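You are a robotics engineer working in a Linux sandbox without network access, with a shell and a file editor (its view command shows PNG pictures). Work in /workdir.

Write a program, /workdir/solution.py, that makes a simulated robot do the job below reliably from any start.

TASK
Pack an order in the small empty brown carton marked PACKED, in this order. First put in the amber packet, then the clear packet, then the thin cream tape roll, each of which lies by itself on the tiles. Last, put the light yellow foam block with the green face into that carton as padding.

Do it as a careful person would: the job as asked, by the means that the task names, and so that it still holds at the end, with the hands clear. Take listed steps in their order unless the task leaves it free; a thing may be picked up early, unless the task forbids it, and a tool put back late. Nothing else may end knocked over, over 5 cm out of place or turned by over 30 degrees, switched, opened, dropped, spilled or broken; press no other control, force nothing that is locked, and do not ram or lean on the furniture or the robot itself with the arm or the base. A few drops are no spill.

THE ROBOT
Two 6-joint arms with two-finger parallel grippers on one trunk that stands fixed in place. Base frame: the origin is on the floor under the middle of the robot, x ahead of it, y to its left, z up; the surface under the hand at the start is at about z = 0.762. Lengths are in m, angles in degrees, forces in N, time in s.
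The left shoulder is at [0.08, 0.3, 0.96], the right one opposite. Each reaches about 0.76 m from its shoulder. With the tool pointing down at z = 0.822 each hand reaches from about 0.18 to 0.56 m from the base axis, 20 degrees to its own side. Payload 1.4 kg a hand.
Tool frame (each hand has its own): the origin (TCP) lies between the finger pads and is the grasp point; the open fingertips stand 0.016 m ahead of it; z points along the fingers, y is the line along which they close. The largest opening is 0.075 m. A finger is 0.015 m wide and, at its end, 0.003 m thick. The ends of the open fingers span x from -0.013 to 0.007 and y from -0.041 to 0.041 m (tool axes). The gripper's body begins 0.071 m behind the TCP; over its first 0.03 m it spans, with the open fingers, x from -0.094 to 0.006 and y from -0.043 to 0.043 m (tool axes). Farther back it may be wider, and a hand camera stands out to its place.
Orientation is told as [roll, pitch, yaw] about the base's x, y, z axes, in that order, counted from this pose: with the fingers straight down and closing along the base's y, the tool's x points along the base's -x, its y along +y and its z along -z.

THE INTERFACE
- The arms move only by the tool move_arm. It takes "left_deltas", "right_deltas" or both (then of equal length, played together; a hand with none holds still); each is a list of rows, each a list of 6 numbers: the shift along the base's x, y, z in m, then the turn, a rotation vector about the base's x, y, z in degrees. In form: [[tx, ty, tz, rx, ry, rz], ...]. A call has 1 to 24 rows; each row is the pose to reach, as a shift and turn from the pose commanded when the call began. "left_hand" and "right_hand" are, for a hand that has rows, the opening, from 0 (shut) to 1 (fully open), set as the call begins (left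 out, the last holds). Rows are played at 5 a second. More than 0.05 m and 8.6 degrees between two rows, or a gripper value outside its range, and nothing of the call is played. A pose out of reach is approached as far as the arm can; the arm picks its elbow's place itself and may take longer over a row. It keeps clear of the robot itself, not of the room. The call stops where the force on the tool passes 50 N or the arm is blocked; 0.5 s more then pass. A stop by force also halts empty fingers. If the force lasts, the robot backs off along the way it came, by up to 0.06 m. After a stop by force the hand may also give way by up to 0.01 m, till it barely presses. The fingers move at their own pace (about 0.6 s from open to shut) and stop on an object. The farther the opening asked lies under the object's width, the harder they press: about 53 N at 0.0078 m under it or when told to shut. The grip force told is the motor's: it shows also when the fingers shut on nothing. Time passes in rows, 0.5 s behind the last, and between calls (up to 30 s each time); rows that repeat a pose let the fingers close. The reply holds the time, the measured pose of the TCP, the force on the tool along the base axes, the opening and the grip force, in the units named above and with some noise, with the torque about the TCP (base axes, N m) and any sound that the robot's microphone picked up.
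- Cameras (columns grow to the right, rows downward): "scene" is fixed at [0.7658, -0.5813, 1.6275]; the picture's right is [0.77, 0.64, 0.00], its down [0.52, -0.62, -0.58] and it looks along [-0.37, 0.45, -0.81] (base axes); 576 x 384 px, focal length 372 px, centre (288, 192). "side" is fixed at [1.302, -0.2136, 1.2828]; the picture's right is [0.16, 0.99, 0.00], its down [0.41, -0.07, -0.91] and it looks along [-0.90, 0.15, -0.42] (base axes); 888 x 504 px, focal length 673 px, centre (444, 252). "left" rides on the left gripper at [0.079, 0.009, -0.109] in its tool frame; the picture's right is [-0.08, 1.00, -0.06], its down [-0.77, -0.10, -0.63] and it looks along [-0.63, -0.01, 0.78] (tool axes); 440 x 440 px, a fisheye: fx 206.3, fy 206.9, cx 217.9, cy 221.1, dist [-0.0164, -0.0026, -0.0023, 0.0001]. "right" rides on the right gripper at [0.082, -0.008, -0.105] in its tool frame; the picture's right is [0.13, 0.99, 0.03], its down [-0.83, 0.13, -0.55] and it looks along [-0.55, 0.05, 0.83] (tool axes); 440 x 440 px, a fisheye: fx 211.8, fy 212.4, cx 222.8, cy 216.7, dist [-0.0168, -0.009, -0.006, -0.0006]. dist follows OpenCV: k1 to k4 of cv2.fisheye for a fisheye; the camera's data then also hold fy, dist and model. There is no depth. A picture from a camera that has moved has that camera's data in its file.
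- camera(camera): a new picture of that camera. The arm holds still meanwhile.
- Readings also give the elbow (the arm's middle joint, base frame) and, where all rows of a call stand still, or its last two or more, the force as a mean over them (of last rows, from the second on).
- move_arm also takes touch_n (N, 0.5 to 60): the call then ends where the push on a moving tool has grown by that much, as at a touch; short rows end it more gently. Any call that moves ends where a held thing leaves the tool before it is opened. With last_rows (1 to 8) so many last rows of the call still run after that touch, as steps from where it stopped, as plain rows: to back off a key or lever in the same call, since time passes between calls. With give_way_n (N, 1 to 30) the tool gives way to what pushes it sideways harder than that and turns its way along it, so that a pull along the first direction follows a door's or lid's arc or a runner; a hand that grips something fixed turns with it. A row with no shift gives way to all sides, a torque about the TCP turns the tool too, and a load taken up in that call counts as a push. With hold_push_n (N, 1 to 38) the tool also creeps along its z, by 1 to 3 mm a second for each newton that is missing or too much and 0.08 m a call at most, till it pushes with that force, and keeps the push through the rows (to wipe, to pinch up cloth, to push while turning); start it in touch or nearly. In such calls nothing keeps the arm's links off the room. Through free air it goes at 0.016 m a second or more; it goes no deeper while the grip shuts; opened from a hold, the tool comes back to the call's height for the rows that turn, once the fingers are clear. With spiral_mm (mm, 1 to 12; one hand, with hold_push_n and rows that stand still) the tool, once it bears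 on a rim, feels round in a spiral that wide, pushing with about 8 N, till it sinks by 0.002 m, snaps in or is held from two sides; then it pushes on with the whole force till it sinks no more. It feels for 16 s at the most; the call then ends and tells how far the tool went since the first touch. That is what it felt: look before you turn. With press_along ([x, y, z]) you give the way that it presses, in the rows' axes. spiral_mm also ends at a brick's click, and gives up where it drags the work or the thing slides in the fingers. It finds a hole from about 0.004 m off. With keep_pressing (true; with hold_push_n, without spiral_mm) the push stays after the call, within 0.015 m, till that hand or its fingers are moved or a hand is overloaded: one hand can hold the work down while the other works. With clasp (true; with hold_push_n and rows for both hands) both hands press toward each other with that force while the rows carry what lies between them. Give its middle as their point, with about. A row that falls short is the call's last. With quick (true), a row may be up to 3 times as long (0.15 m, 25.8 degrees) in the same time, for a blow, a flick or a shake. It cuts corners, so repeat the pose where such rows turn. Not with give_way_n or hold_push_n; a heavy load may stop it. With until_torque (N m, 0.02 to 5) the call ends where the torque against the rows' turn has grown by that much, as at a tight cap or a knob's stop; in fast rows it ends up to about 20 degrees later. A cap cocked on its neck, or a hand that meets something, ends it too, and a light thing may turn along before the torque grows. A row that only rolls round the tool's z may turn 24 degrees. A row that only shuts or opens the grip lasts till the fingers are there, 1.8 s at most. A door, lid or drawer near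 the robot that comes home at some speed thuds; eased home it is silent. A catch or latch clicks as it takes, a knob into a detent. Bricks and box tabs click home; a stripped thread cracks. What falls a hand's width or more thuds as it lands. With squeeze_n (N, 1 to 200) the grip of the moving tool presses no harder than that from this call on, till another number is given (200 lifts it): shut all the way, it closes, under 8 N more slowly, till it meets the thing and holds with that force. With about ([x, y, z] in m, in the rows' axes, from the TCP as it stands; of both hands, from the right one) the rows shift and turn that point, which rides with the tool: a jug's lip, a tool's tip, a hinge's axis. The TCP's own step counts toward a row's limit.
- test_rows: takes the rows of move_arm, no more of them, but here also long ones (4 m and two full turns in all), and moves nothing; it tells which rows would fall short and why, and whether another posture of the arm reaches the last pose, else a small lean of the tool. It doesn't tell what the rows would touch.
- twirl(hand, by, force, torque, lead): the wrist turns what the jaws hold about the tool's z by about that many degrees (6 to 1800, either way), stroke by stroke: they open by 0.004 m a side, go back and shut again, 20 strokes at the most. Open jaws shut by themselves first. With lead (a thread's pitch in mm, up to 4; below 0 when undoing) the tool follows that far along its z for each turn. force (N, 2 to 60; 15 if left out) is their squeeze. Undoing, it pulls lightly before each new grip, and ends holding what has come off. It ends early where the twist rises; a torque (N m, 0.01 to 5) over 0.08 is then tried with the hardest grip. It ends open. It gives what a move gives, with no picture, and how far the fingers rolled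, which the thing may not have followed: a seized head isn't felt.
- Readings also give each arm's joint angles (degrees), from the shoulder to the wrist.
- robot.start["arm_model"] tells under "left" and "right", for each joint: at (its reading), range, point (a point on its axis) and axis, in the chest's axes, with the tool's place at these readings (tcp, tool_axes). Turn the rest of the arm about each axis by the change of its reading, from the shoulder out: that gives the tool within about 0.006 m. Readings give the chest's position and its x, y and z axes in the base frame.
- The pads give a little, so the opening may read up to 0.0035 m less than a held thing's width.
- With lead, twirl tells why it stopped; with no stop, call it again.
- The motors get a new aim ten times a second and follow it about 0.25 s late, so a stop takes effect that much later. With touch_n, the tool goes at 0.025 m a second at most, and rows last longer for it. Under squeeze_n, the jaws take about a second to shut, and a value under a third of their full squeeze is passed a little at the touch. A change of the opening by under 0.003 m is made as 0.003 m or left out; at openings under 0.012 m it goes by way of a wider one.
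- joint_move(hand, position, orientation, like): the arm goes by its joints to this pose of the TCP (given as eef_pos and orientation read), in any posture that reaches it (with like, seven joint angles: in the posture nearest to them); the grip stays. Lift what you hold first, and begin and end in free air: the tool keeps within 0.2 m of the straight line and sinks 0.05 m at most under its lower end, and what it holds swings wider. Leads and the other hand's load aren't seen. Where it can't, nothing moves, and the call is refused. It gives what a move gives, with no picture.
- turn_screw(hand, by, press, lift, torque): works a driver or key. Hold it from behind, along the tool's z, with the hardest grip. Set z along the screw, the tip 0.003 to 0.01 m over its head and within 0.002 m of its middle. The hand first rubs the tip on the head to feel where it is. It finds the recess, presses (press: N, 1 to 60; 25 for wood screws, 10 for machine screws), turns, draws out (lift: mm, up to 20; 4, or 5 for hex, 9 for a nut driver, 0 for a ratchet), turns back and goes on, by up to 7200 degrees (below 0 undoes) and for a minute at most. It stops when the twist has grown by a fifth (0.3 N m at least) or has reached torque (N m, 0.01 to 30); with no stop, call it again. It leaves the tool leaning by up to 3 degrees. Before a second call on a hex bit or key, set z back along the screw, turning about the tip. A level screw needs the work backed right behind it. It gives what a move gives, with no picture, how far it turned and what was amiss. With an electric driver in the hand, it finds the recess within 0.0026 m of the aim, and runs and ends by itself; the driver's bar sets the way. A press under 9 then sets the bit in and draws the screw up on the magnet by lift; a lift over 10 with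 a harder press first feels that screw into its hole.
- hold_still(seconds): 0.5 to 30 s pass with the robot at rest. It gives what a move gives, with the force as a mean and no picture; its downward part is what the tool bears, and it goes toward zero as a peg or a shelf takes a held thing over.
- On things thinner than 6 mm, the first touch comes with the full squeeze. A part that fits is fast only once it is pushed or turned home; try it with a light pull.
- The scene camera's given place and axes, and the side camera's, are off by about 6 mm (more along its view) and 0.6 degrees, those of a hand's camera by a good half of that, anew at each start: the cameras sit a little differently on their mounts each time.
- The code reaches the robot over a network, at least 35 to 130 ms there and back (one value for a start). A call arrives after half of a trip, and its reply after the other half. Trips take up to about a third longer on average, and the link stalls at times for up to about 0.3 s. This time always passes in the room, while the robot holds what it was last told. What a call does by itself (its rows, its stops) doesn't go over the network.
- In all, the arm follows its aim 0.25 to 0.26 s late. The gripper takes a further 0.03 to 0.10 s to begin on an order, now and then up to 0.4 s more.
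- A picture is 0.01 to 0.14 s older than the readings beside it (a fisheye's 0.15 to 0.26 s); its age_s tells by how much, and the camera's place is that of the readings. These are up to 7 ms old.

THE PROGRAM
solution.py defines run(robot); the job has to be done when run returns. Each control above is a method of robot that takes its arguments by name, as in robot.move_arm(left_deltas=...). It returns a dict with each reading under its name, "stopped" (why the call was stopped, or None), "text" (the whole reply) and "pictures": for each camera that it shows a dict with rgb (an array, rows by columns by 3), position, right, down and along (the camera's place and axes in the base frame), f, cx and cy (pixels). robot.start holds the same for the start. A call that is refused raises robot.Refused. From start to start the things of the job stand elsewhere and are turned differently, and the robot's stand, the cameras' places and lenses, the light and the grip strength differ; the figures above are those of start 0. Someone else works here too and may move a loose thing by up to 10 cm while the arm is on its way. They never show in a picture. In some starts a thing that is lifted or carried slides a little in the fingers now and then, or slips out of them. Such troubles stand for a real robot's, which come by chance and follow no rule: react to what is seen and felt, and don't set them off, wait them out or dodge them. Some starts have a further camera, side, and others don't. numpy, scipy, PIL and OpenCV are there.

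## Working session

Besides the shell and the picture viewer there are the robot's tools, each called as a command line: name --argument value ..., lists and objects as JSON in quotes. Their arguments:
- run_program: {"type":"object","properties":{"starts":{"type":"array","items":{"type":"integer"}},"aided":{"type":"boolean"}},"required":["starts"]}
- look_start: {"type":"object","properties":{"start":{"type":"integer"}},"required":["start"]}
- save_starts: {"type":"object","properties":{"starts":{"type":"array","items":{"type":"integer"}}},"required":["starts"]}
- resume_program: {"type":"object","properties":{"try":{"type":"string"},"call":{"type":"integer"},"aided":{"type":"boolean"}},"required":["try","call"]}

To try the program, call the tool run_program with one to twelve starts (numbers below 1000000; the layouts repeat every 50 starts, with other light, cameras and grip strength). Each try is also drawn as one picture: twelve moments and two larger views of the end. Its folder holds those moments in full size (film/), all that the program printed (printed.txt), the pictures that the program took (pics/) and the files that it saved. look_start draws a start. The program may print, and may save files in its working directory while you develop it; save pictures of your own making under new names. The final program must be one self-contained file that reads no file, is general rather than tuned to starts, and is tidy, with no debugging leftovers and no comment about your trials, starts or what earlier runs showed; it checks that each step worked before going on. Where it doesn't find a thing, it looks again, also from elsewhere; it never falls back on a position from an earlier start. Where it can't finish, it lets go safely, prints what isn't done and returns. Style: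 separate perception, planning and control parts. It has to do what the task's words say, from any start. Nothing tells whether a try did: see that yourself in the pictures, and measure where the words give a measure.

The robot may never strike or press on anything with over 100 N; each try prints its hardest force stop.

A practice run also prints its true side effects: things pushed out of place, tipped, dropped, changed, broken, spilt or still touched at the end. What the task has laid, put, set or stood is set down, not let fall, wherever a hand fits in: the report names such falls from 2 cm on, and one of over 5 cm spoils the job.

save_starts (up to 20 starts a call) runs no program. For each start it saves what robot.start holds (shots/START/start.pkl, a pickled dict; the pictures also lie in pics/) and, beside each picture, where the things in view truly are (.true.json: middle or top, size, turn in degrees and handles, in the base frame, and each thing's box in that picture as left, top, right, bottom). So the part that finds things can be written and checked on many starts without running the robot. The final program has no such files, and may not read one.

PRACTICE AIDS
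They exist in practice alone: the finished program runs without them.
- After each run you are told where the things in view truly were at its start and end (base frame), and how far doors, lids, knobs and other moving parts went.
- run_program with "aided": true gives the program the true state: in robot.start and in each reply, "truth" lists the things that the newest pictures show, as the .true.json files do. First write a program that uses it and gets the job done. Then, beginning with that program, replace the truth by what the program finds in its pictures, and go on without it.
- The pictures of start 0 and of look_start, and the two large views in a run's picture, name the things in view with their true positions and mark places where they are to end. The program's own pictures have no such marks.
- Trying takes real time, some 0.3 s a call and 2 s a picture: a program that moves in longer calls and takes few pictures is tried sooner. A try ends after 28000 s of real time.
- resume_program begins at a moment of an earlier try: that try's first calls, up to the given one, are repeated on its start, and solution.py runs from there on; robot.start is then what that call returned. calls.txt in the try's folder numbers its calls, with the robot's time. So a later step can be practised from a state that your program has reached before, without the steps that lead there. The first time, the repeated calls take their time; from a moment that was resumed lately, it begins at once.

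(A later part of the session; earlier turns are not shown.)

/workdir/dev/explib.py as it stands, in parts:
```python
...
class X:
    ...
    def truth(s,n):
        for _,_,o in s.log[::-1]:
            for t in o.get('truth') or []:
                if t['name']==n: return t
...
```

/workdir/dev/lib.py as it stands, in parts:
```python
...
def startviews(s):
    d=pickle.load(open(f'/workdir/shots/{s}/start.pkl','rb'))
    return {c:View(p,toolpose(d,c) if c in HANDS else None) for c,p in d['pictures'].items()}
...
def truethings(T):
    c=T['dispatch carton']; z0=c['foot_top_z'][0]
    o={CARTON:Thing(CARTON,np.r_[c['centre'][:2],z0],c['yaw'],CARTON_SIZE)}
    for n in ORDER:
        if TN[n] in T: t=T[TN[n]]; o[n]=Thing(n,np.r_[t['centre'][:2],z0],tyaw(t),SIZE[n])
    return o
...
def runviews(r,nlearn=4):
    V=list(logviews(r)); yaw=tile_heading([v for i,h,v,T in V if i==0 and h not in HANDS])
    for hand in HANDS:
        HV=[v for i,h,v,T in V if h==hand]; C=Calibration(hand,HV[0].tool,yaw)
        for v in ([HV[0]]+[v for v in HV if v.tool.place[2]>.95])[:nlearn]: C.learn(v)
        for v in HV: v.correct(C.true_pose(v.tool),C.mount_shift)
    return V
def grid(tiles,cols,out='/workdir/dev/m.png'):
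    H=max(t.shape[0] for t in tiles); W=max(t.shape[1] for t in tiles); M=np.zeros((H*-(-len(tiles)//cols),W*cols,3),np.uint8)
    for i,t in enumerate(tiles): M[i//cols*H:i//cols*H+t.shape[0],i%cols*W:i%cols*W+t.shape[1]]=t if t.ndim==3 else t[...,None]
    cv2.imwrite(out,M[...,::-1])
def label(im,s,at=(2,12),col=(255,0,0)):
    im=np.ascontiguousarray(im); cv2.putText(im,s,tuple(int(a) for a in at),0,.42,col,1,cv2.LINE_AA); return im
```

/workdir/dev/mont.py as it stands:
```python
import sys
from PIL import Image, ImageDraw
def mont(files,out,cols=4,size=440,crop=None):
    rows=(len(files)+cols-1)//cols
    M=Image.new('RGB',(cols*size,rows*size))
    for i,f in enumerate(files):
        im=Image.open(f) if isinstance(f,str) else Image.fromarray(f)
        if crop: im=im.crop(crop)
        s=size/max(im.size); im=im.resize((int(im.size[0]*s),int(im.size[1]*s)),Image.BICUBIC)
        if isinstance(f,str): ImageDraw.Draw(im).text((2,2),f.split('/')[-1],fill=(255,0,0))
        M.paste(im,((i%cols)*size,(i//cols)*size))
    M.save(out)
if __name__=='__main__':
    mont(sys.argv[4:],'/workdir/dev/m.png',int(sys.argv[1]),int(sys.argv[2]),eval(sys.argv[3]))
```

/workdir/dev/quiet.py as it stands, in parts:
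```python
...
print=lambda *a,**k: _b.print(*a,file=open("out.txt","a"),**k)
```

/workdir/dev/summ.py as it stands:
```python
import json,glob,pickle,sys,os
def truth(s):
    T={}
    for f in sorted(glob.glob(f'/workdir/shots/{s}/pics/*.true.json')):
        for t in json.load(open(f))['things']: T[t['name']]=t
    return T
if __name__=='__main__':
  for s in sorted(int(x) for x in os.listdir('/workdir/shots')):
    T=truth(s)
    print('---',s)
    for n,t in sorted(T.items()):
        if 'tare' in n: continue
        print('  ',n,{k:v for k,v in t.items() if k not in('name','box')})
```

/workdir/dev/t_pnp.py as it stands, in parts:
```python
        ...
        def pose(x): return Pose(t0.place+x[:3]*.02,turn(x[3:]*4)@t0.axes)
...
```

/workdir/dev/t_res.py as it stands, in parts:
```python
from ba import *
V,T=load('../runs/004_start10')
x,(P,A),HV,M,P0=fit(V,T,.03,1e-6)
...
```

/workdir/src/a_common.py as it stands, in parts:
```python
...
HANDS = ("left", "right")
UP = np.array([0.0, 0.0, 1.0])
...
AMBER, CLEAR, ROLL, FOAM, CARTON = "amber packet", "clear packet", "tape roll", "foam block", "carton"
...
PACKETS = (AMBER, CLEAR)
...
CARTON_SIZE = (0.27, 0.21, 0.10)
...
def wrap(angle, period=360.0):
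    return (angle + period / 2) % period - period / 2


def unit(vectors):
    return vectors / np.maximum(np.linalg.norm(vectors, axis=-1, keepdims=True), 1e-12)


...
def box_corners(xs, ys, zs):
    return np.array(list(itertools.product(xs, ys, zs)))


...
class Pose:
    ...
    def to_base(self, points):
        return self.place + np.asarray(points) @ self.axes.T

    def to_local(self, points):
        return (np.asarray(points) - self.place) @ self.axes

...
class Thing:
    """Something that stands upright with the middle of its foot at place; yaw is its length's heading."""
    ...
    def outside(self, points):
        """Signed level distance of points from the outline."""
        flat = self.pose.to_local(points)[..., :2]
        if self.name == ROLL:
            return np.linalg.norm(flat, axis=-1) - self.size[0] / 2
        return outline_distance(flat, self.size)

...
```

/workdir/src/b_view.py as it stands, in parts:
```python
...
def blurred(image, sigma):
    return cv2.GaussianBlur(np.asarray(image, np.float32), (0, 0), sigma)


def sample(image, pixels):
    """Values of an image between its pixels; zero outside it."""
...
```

```bash
cd /workdir && cat > src/d_carton.py <<'E'
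# ---- Blocks, found by their outline in a map of their colour ----

def ramp(value, low, high):
    return np.clip((value - low) / (high - low), 0, 1)


def brownness(view):
    red, green, blue = np.moveaxis(blurred(view.colour, 0.8) - view.white, -1, 0)
    return ramp(red - blue, 0.15, 0.6) * ramp(red - green, 0.02, 0.10)


def block_edges(count):
    """Points on the edges of a unit block that stands on the origin, and the two faces' normals at each."""
    points, faces = [], []
    for axis, first, second in itertools.product(range(3), (-1, 1), (-1, 1)):
        along, one, other = np.roll(np.eye(3), -axis, axis=0)
        for share in (np.arange(count) + 0.5) / count - 0.5:
            points.append(0.95 * share * along + (first * one + second * other + UP) / 2)
            faces.append([first * one, second * other])
    return np.array(points), np.array(faces)


def outline_points(view, block, count):
    """Points on the block's outline as this view has it, and the way out of the outline at each."""
    points, faces = block_edges(count)
    points, faces = block.pose.to_base(points * block.size), faces @ block.pose.axes.T
    sight = view.pose.place - points
    facing = np.einsum("nfk,nk->nf", faces, sight) > 0
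    outward = unit(np.cross(np.cross(faces[:, 0], faces[:, 1]), sight))
    outward *= np.sign(np.sum(outward * faces.sum(1), -1, keepdims=True))
    on_outline = facing[:, 0] != facing[:, 1]
    return points[on_outline], outward[on_outline]


def outline_contrast(view, shade, block, shifts, margin):
    """For each shift of the block, how much of its outline has the shade inside and not outside."""
    points, outward = outline_points(view, block, 4)
    inner, outer = (view.pixels(points + way * margin * outward + shifts[:, None]) for way in (-1, 1))
    seen = sample(view.usable, inner) * sample(view.usable, outer)
    return np.sum(seen * (sample(shade, inner) - sample(shade, outer)), -1) / np.maximum(seen.sum(-1), 0.7 * len(points))


def search_block(shaded_views, block, places, margin):
    """The block at that one of the places, and at that yaw, where its outline shows best."""
    best = replace(block, score=-1.0)
    cells = np.floor(places[:, :2] / 0.12)
    for cell, yaw in itertools.product(np.unique(cells, axis=0), np.arange(0.0, 180, 7.5)):
        near = places[(cells == cell).all(-1)]
        trial = replace(block, place=near.mean(0), yaw=yaw)
        scores = np.mean([outline_contrast(view, shade, trial, near - trial.place, margin)
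                          for view, shade in shaded_views], 0)
        if scores.max() > best.score:
            best = replace(trial, place=near[scores.argmax()], score=scores.max())
    return best


def match_edges(view, shade, points, outward, reach):
    """Which outline points have the shade fall off near them, and the normals of those planes of sight."""
    pixels = view.pixels(points)
    across = (view.pixels(points + 0.001 * outward) - pixels) / 0.001
    scale = np.linalg.norm(across, axis=-1, keepdims=True) + 1e-6
    shifts = np.linspace(-1, 1, 41) * (reach + 2 / scale)
    line = pixels[:, None] + shifts[..., None] * across[:, None]
    inner, outer = (line + step * (across / scale)[:, None] for step in (-1.5, 1.5))
    clear = (sample(view.usable, inner) > 0.9) & (sample(view.usable, outer) > 0.9)
    fall = (sample(shade, inner) - sample(shade, outer)) * clear
    peak = np.take_along_axis(shifts, fall.argmax(-1)[:, None], -1)
    weights = np.maximum(fall - 0.5 * fall.max(-1, keepdims=True), 0) * (np.abs(shifts - peak) * scale < 3)
    found = (fall.max(-1) > 0.35) & (clear.mean(-1) > 0.75)
    shift = np.sum(weights * shifts, -1, keepdims=True)[found] / weights[found].sum(-1, keepdims=True)
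    sight = unit(points[found] + (shift - 0.7 / scale[found]) * outward[found] - view.pose.place)
    return found, unit(outward[found] - sight * np.sum(sight * outward[found], -1, keepdims=True))


def fit_block(shaded_views, block, reach, height_spread, size_spread=0.0):
    """The block moved, turned and resized till its outline lies on the shade's edges."""
    spread = np.array([reach, reach, height_spread, 10.0, size_spread, size_spread, size_spread])

    def changed(change):
        change = change * spread
        return replace(block, place=block.place + change[:3], yaw=block.yaw + change[3],
                       size=tuple(block.size * (1 + change[4:])))

    def misses(change, matches, tolerance):
        trial = changed(change)
        gaps = np.concatenate([np.sum((trial.pose.to_base(points * trial.size) - eye) * normals, -1)
                               for eye, points, normals in matches])
        return np.concatenate([gaps / np.sqrt(1 + (gaps / tolerance) ** 2) / 0.003, change])

    change = np.zeros(len(spread))
    for step in np.geomspace(reach, 0.004, 4):
        trial, matches = changed(change), []
        for view, shade in shaded_views:
            points, outward = outline_points(view, trial, 10)
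            found, normals = match_edges(view, shade, points, outward, step)
            matches.append((view.pose.place, trial.pose.to_local(points[found]) / trial.size, normals))
        change = optimize.least_squares(misses, change, args=(matches, step), max_nfev=10).x
    block = changed(change)
    margin = 0.04 * min(block.size[:2]) + 0.002
    score = np.mean([outline_contrast(view, shade, block, np.zeros((1, 3)), margin) for view, shade in shaded_views])
    return replace(block, score=score)


def find_carton(views, table):
    """The carton, sought over the whole of the table within reach."""
    shaded_views = [(view, brownness(view)) for view in views]
    places = box_corners(np.arange(0.25, 0.85, 0.015), np.arange(-0.55, 0.55, 0.015), [table])
    middles = places + UP * CARTON_SIZE[2] / 2
    brown = np.mean([sample(blurred(shade, 4), view.pixels(middles)) for view, shade in shaded_views], 0)
    carton = Thing(CARTON, places[0], 0.0, CARTON_SIZE)
    carton = search_block(shaded_views, carton, places[brown >= 0.45 * brown.max()], 0.018)
    return fit_block(shaded_views, carton, 0.025, 0.002)


E
cd dev && cat > t_carton.py <<'E'
from lib import *
def err(c,t): return '%s %.1f s%.2f'%(((c.place-t.place)*1000).round(),wrap(c.yaw-t.yaw,180),c.score)
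for s in range(20):
    V=startviews(s); C=truethings(truth(s))[CARTON]; t0=time.time()
    print(s,*[err(find_carton(vs,.762),C)+' |' for vs in([V['scene']],[V['side']],[V['scene'],V['side']])],'%.1fs'%(time.time()-t0))
for s in (6,11,10):
    for i,h,v,T in runviews(f'../runs/004_start{s}'):
        if h in HANDS:
            C=truethings(T)[CARTON]; c=fit_block([(v,brownness(v))],C,.035,.012); c2=fit_block([(v,brownness(v))],C,.035,.012,.03)
            if c.score>.8: print(s,i,h,err(c,C),'|',err(c2,C),np.array(c2.size)*1000)
E
python3 t_carton.py
```

```text
0 [13.  5. -4.] 0.7 s0.80 | [ 3.  3. -3.] 1.2 s0.81 | [14.  2.  1.] 2.0 s0.80 | 1.2s
1 [-3.  5. -7.] -1.3 s0.95 | [ 3. -3. -9.] -0.3 s0.96 | [ -1.   3. -12.] 0.0 s0.95 | 1.5s
2 [5. 7. 5.] 3.9 s0.87 | [ 0. -0.  1.] -0.1 s0.72 | [0. 0. 1.] 0.2 s0.85 | 1.4s
3 [9. 7. 2.] -0.7 s0.95 | [ 5.  0. -1.] -0.3 s0.99 | [ 8.  7. -2.] -0.8 s0.97 | 1.2s
4 [-12.  -5.  -7.] -0.1 s1.00 | [ -6. -24.  -8.] 0.7 s0.82 | [-7. -1. -2.] -1.2 s0.85 | 1.7s
5 [17. -0. -7.] -5.6 s0.79 | [  0. -18.  -6.] 1.0 s0.83 | [10.  2. -1.] -1.8 s0.77 | 1.8s
6 [  7. -11.   4.] -0.8 s0.79 | [ 1. -1.  4.] 8.3 s0.60 | [ 7. -9.  1.] -0.9 s0.70 | 1.5s
7 [ 4. -2. -0.] 1.1 s0.96 | [ -8. -15.  -3.] 0.9 s0.87 | [ 5. -1.  0.] -1.0 s0.91 | 1.6s
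8 [ 1. -1. -5.] 0.0 s1.00 | [-6. -7. -6.] 0.2 s0.92 | [ 0. -1. -3.] -0.3 s0.95 | 1.5s
9 [-16.  14.  -8.] 0.5 s1.00 | [-21. -12.  -2.] 2.8 s0.82 | [-8.  6. -1.] 1.5 s0.78 | 1.9s
10 [ 4. 14.  4.] -0.2 s0.94 | [ 48. -50.   6.] -50.3 s0.49 | [ 6. 15.  4.] -0.9 s0.57 | 1.7s
11 [-8.  8. -6.] 4.1 s0.61 | [ 2.  1. -7.] -1.9 s0.67 | [ -5.   4. -13.] -0.6 s0.70 | 1.3s
12 [ -8.  10. -11.] 0.4 s0.85 | [  8. -64.  -6.] 88.8 s0.25 | [ 1. -1. -3.] -6.6 s0.50 | 1.5s
13 [-9. -6. 10.] 2.7 s0.75 | [ 4. -2.  6.] 0.8 s0.90 | [ 4. -1.  6.] 0.5 s0.77 | 1.3s
14 [-0. -6. -3.] 0.3 s0.99 | [-3.  7.  0.] -0.8 s0.89 | [ 4. -4.  4.] -0.2 s0.93 | 1.2s
15 [-10.  -3.   8.] 2.1 s0.69 | [-7.  0.  5.] -0.2 s0.95 | [-6. -0.  4.] -0.4 s0.87 | 1.4s
16 [ -7.  -4. -10.] -1.7 s0.81 | [-12. -11. -11.] -1.5 s0.52 | [ -7.  -4. -10.] -1.8 s0.67 | 1.9s
17 [-3. -3.  9.] 1.6 s0.79 | [-11.  45.   9.] -2.1 s0.35 | [-3. -3.  7.] 1.7 s0.54 | 1.5s
18 [-5. 12. -2.] -0.0 s0.88 | [ 36. -29.  -1.] -26.6 s0.49 | [-4. 11. -3.] 0.5 s0.66 | 1.8s
19 [-6. -1.  7.] 0.1 s0.88 | [7. 8. 6.] 4.1 s0.62 | [ 3. -4.  1.] 2.1 s0.75 | 1.5s
6 43 right [ 15.   8. -11.] 1.6 s0.81 | [ 15.   8. -10.] 1.4 s0.82 [271.9 208.3  97.2]
11 38 right [ 6.  2. -7.] 1.3 s0.82 | [ 6.  3. -7.] 1.1 s0.83 [272.2 208.8  97.9]
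11 42 right [ 11.   6. -12.] 2.2 s0.82 | [ 10.   5. -10.] 1.7 s0.82 [270.2 209.8  97.2]
11 59 right [ 3.  0. -3.] 1.1 s0.81 | [ 3.  1. -3.] 0.9 s0.80 [272.9 208.6  98.6]
11 65 right [ 5.  2. -7.] 1.3 s0.92 | [ 5.  3. -8.] 1.1 s0.93 [273.2 207.5  98. ]
10 4 right [10. -3. -8.] -0.1 s0.86 | [ 8. -3. -7.] -0.5 s0.86 [271.4 207.2  99. ]
10 8 left [ -4. -16.   2.] -0.6 s0.95 | [ -4. -16.   2.] -0.5 s0.95 [271.5 209.7  99.6]
10 29 left [36. -4. -3.] 0.6 s1.00 | [36. -3. -2.] 0.6 s1.00 [269.8 209.5  99.4]
10 35 left [ 24. -12.  -8.] 0.5 s0.99 | [23. -8. -6.] 0.5 s0.99 [264.9 210.8  99.4]
10 39 right [ 5. -0. -5.] -0.4 s0.95 | [ 4. -0. -4.] -0.4 s0.95 [269.9 208.5  99.7]
10 43 right [ 9. -1. -9.] -0.5 s1.00 | [ 9. -1. -7.] -0.3 s1.00 [270.8 209.8  97.8]
10 45 right [ 6. -3. -6.] -0.3 s1.00 | [ 5. -3. -5.] -0.3 s1.00 [270.  209.9  98.6]
10 50 right [ 6. -6. -7.] -0.9 s1.00 | [ 5. -5. -6.] -0.9 s1.00 [269.7 208.4  99.5]
10 52 right [ 2. -2. -4.] -0.1 s0.81 | [ 2. -2. -3.] -0.1 s0.81 [269.9 209.8  99.4]
10 62 right [ 2. -4. -5.] -0.4 s0.99 | [ 2. -3. -5.] -0.3 s0.99 [267.4 211.1  99.3]
10 66 right [ 5. -1. -4.] -0.4 s1.00 | [ 4. -0. -3.] -0.4 s1.00 [269.9 208.5  99.9]
10 68 right [10. -2. -9.] 0.1 s0.87 | [ 8. -3. -7.] -0.2 s0.88 [270.9 207.1  99.1]
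```

```bash
cd /workdir/dev && cat > t_shade.py <<'E'
from lib import *
vs=[startviews(11)['scene'],startviews(15)['scene'],startviews(12)['side'],startviews(17)['side']]
vs+=[v for i,h,v,T in runviews('../runs/004_start6') if i in (8,39)]+[v for i,h,v,T in runviews('../runs/004_start11') if i in (8,38)]
tiles=[]
for v in vs:
    k=440/v.rgb.shape[1]
    tiles+=[cv2.resize(v.rgb,None,fx=k,fy=k)[:300],cv2.resize((brownness(v)*255).astype(np.uint8),None,fx=k,fy=k)[:300]]
grid(tiles,4)
E
python3 t_shade.py
```

```text
(no output)
```

View /workdir/dev/m.png

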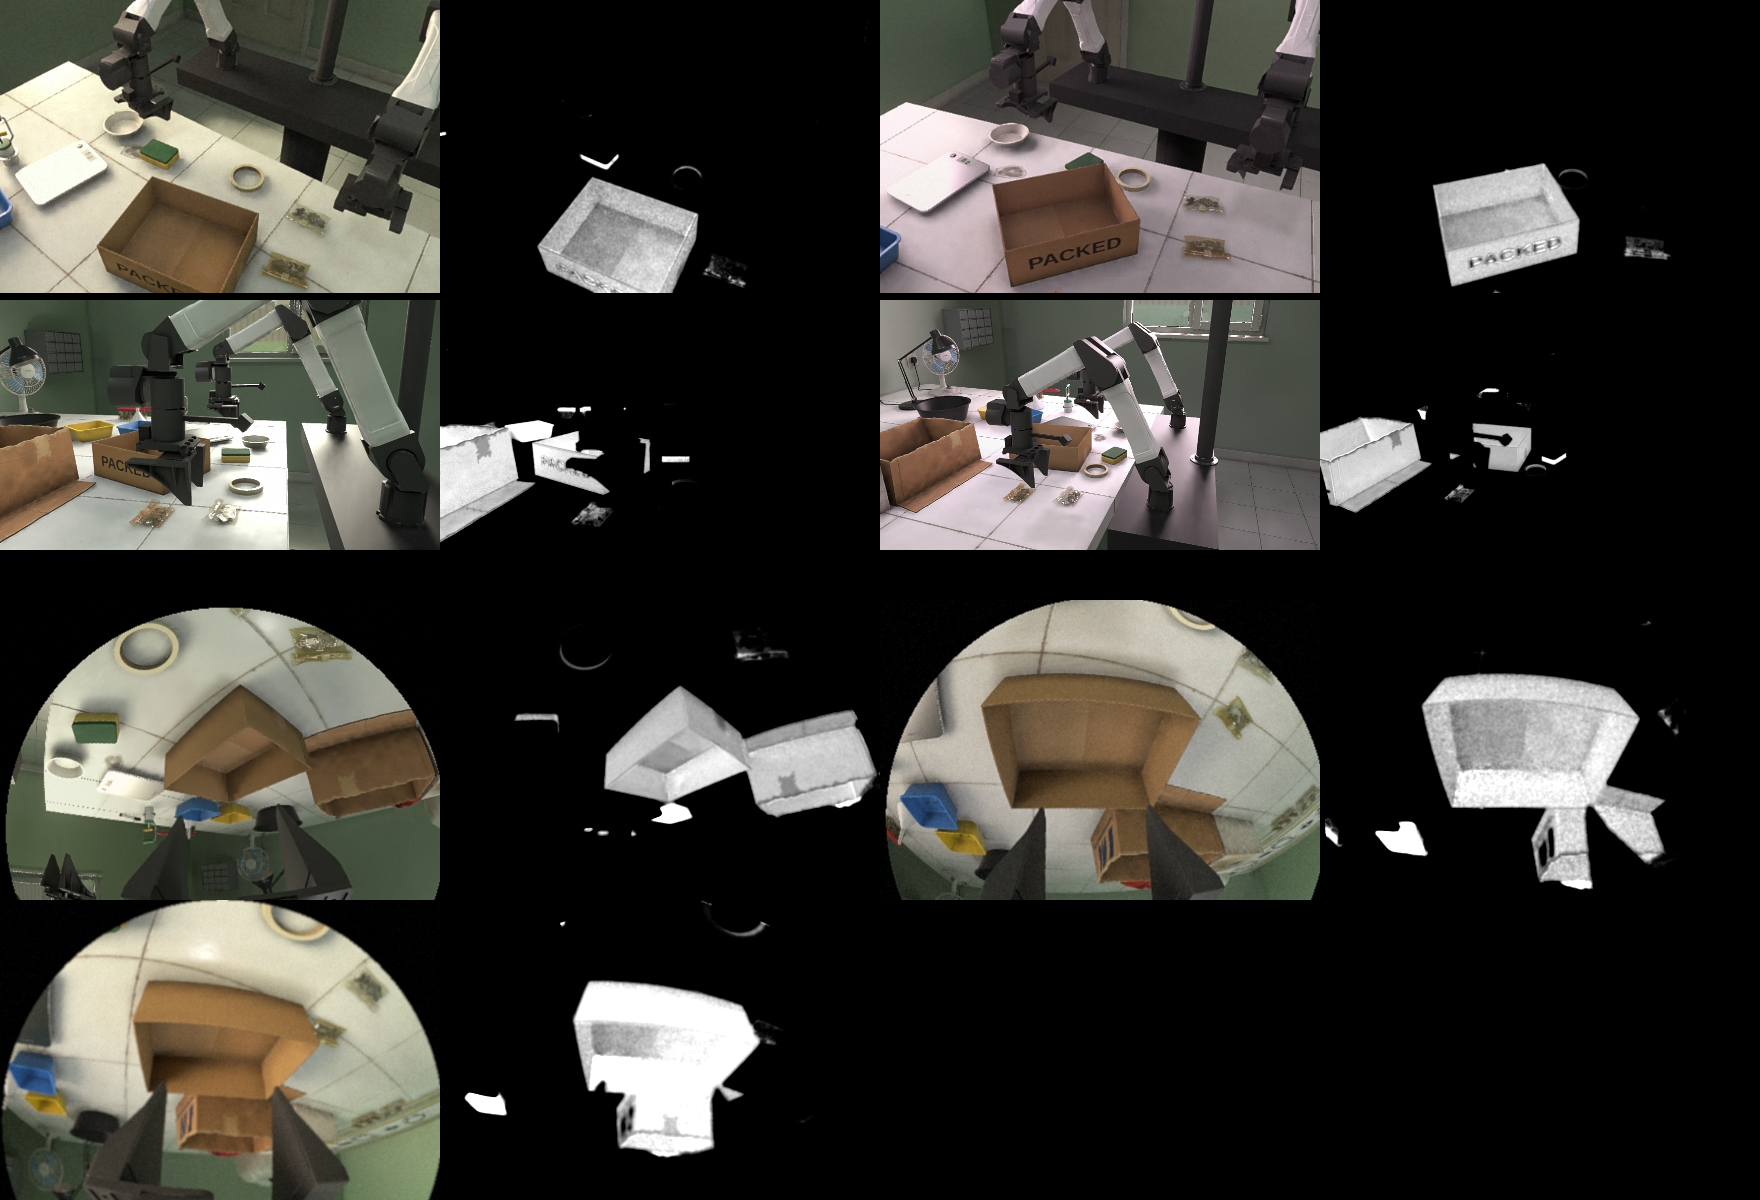

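```bash
cd /workdir/dev && cat > t_crop.py <<'E'
from lib import *
def ortho(v,c,half=.08,res=.0015):
    g=np.arange(-half,half,res); P=c+np.stack([*np.meshgrid(-g,-g,indexing='ij'),np.zeros((len(g),)*2)],-1); px=v.pixels(P)
    return sample(v.colour,px)-v.white,sample(v.usable,px)
items=[]
for s in range(0,20,2):
    V=startviews(s); items+=[(f'{s}{c[:2]}',V[c],truth(s)) for c in ('scene','left')]
for r in ('004_start6','004_start10','004_start11','003_start2'):
    items+=[(f'{r[9:]}{h[0]}{i}',v,T) for i,h,v,T in runviews('../runs/'+r) if h in HANDS][2:22:3]
tiles=[]
for name,v,T in items:
    W=truethings(T); col=[]
    for n in PACKETS:
        c,u=ortho(v,W[n].place+UP*.008)
        if u.mean()<.85: break
        y=(c[...,0]+c[...,1])/2-c[...,2]; r=c[...,0]-c[...,1]
        g=lambda a:np.repeat(np.clip(a,0,255)[...,None],3,-1)
        col.append(np.hstack([np.clip(np.exp(c)*220,0,255),g(40+(y-np.median(y))*500),g(100+(r-np.median(r))*1000)]).astype(np.uint8))
    else: tiles.append(label(np.vstack(col),name))
print(len(tiles)); grid(tiles[:30],6)
E
python3 t_crop.py
```

```text
22
```

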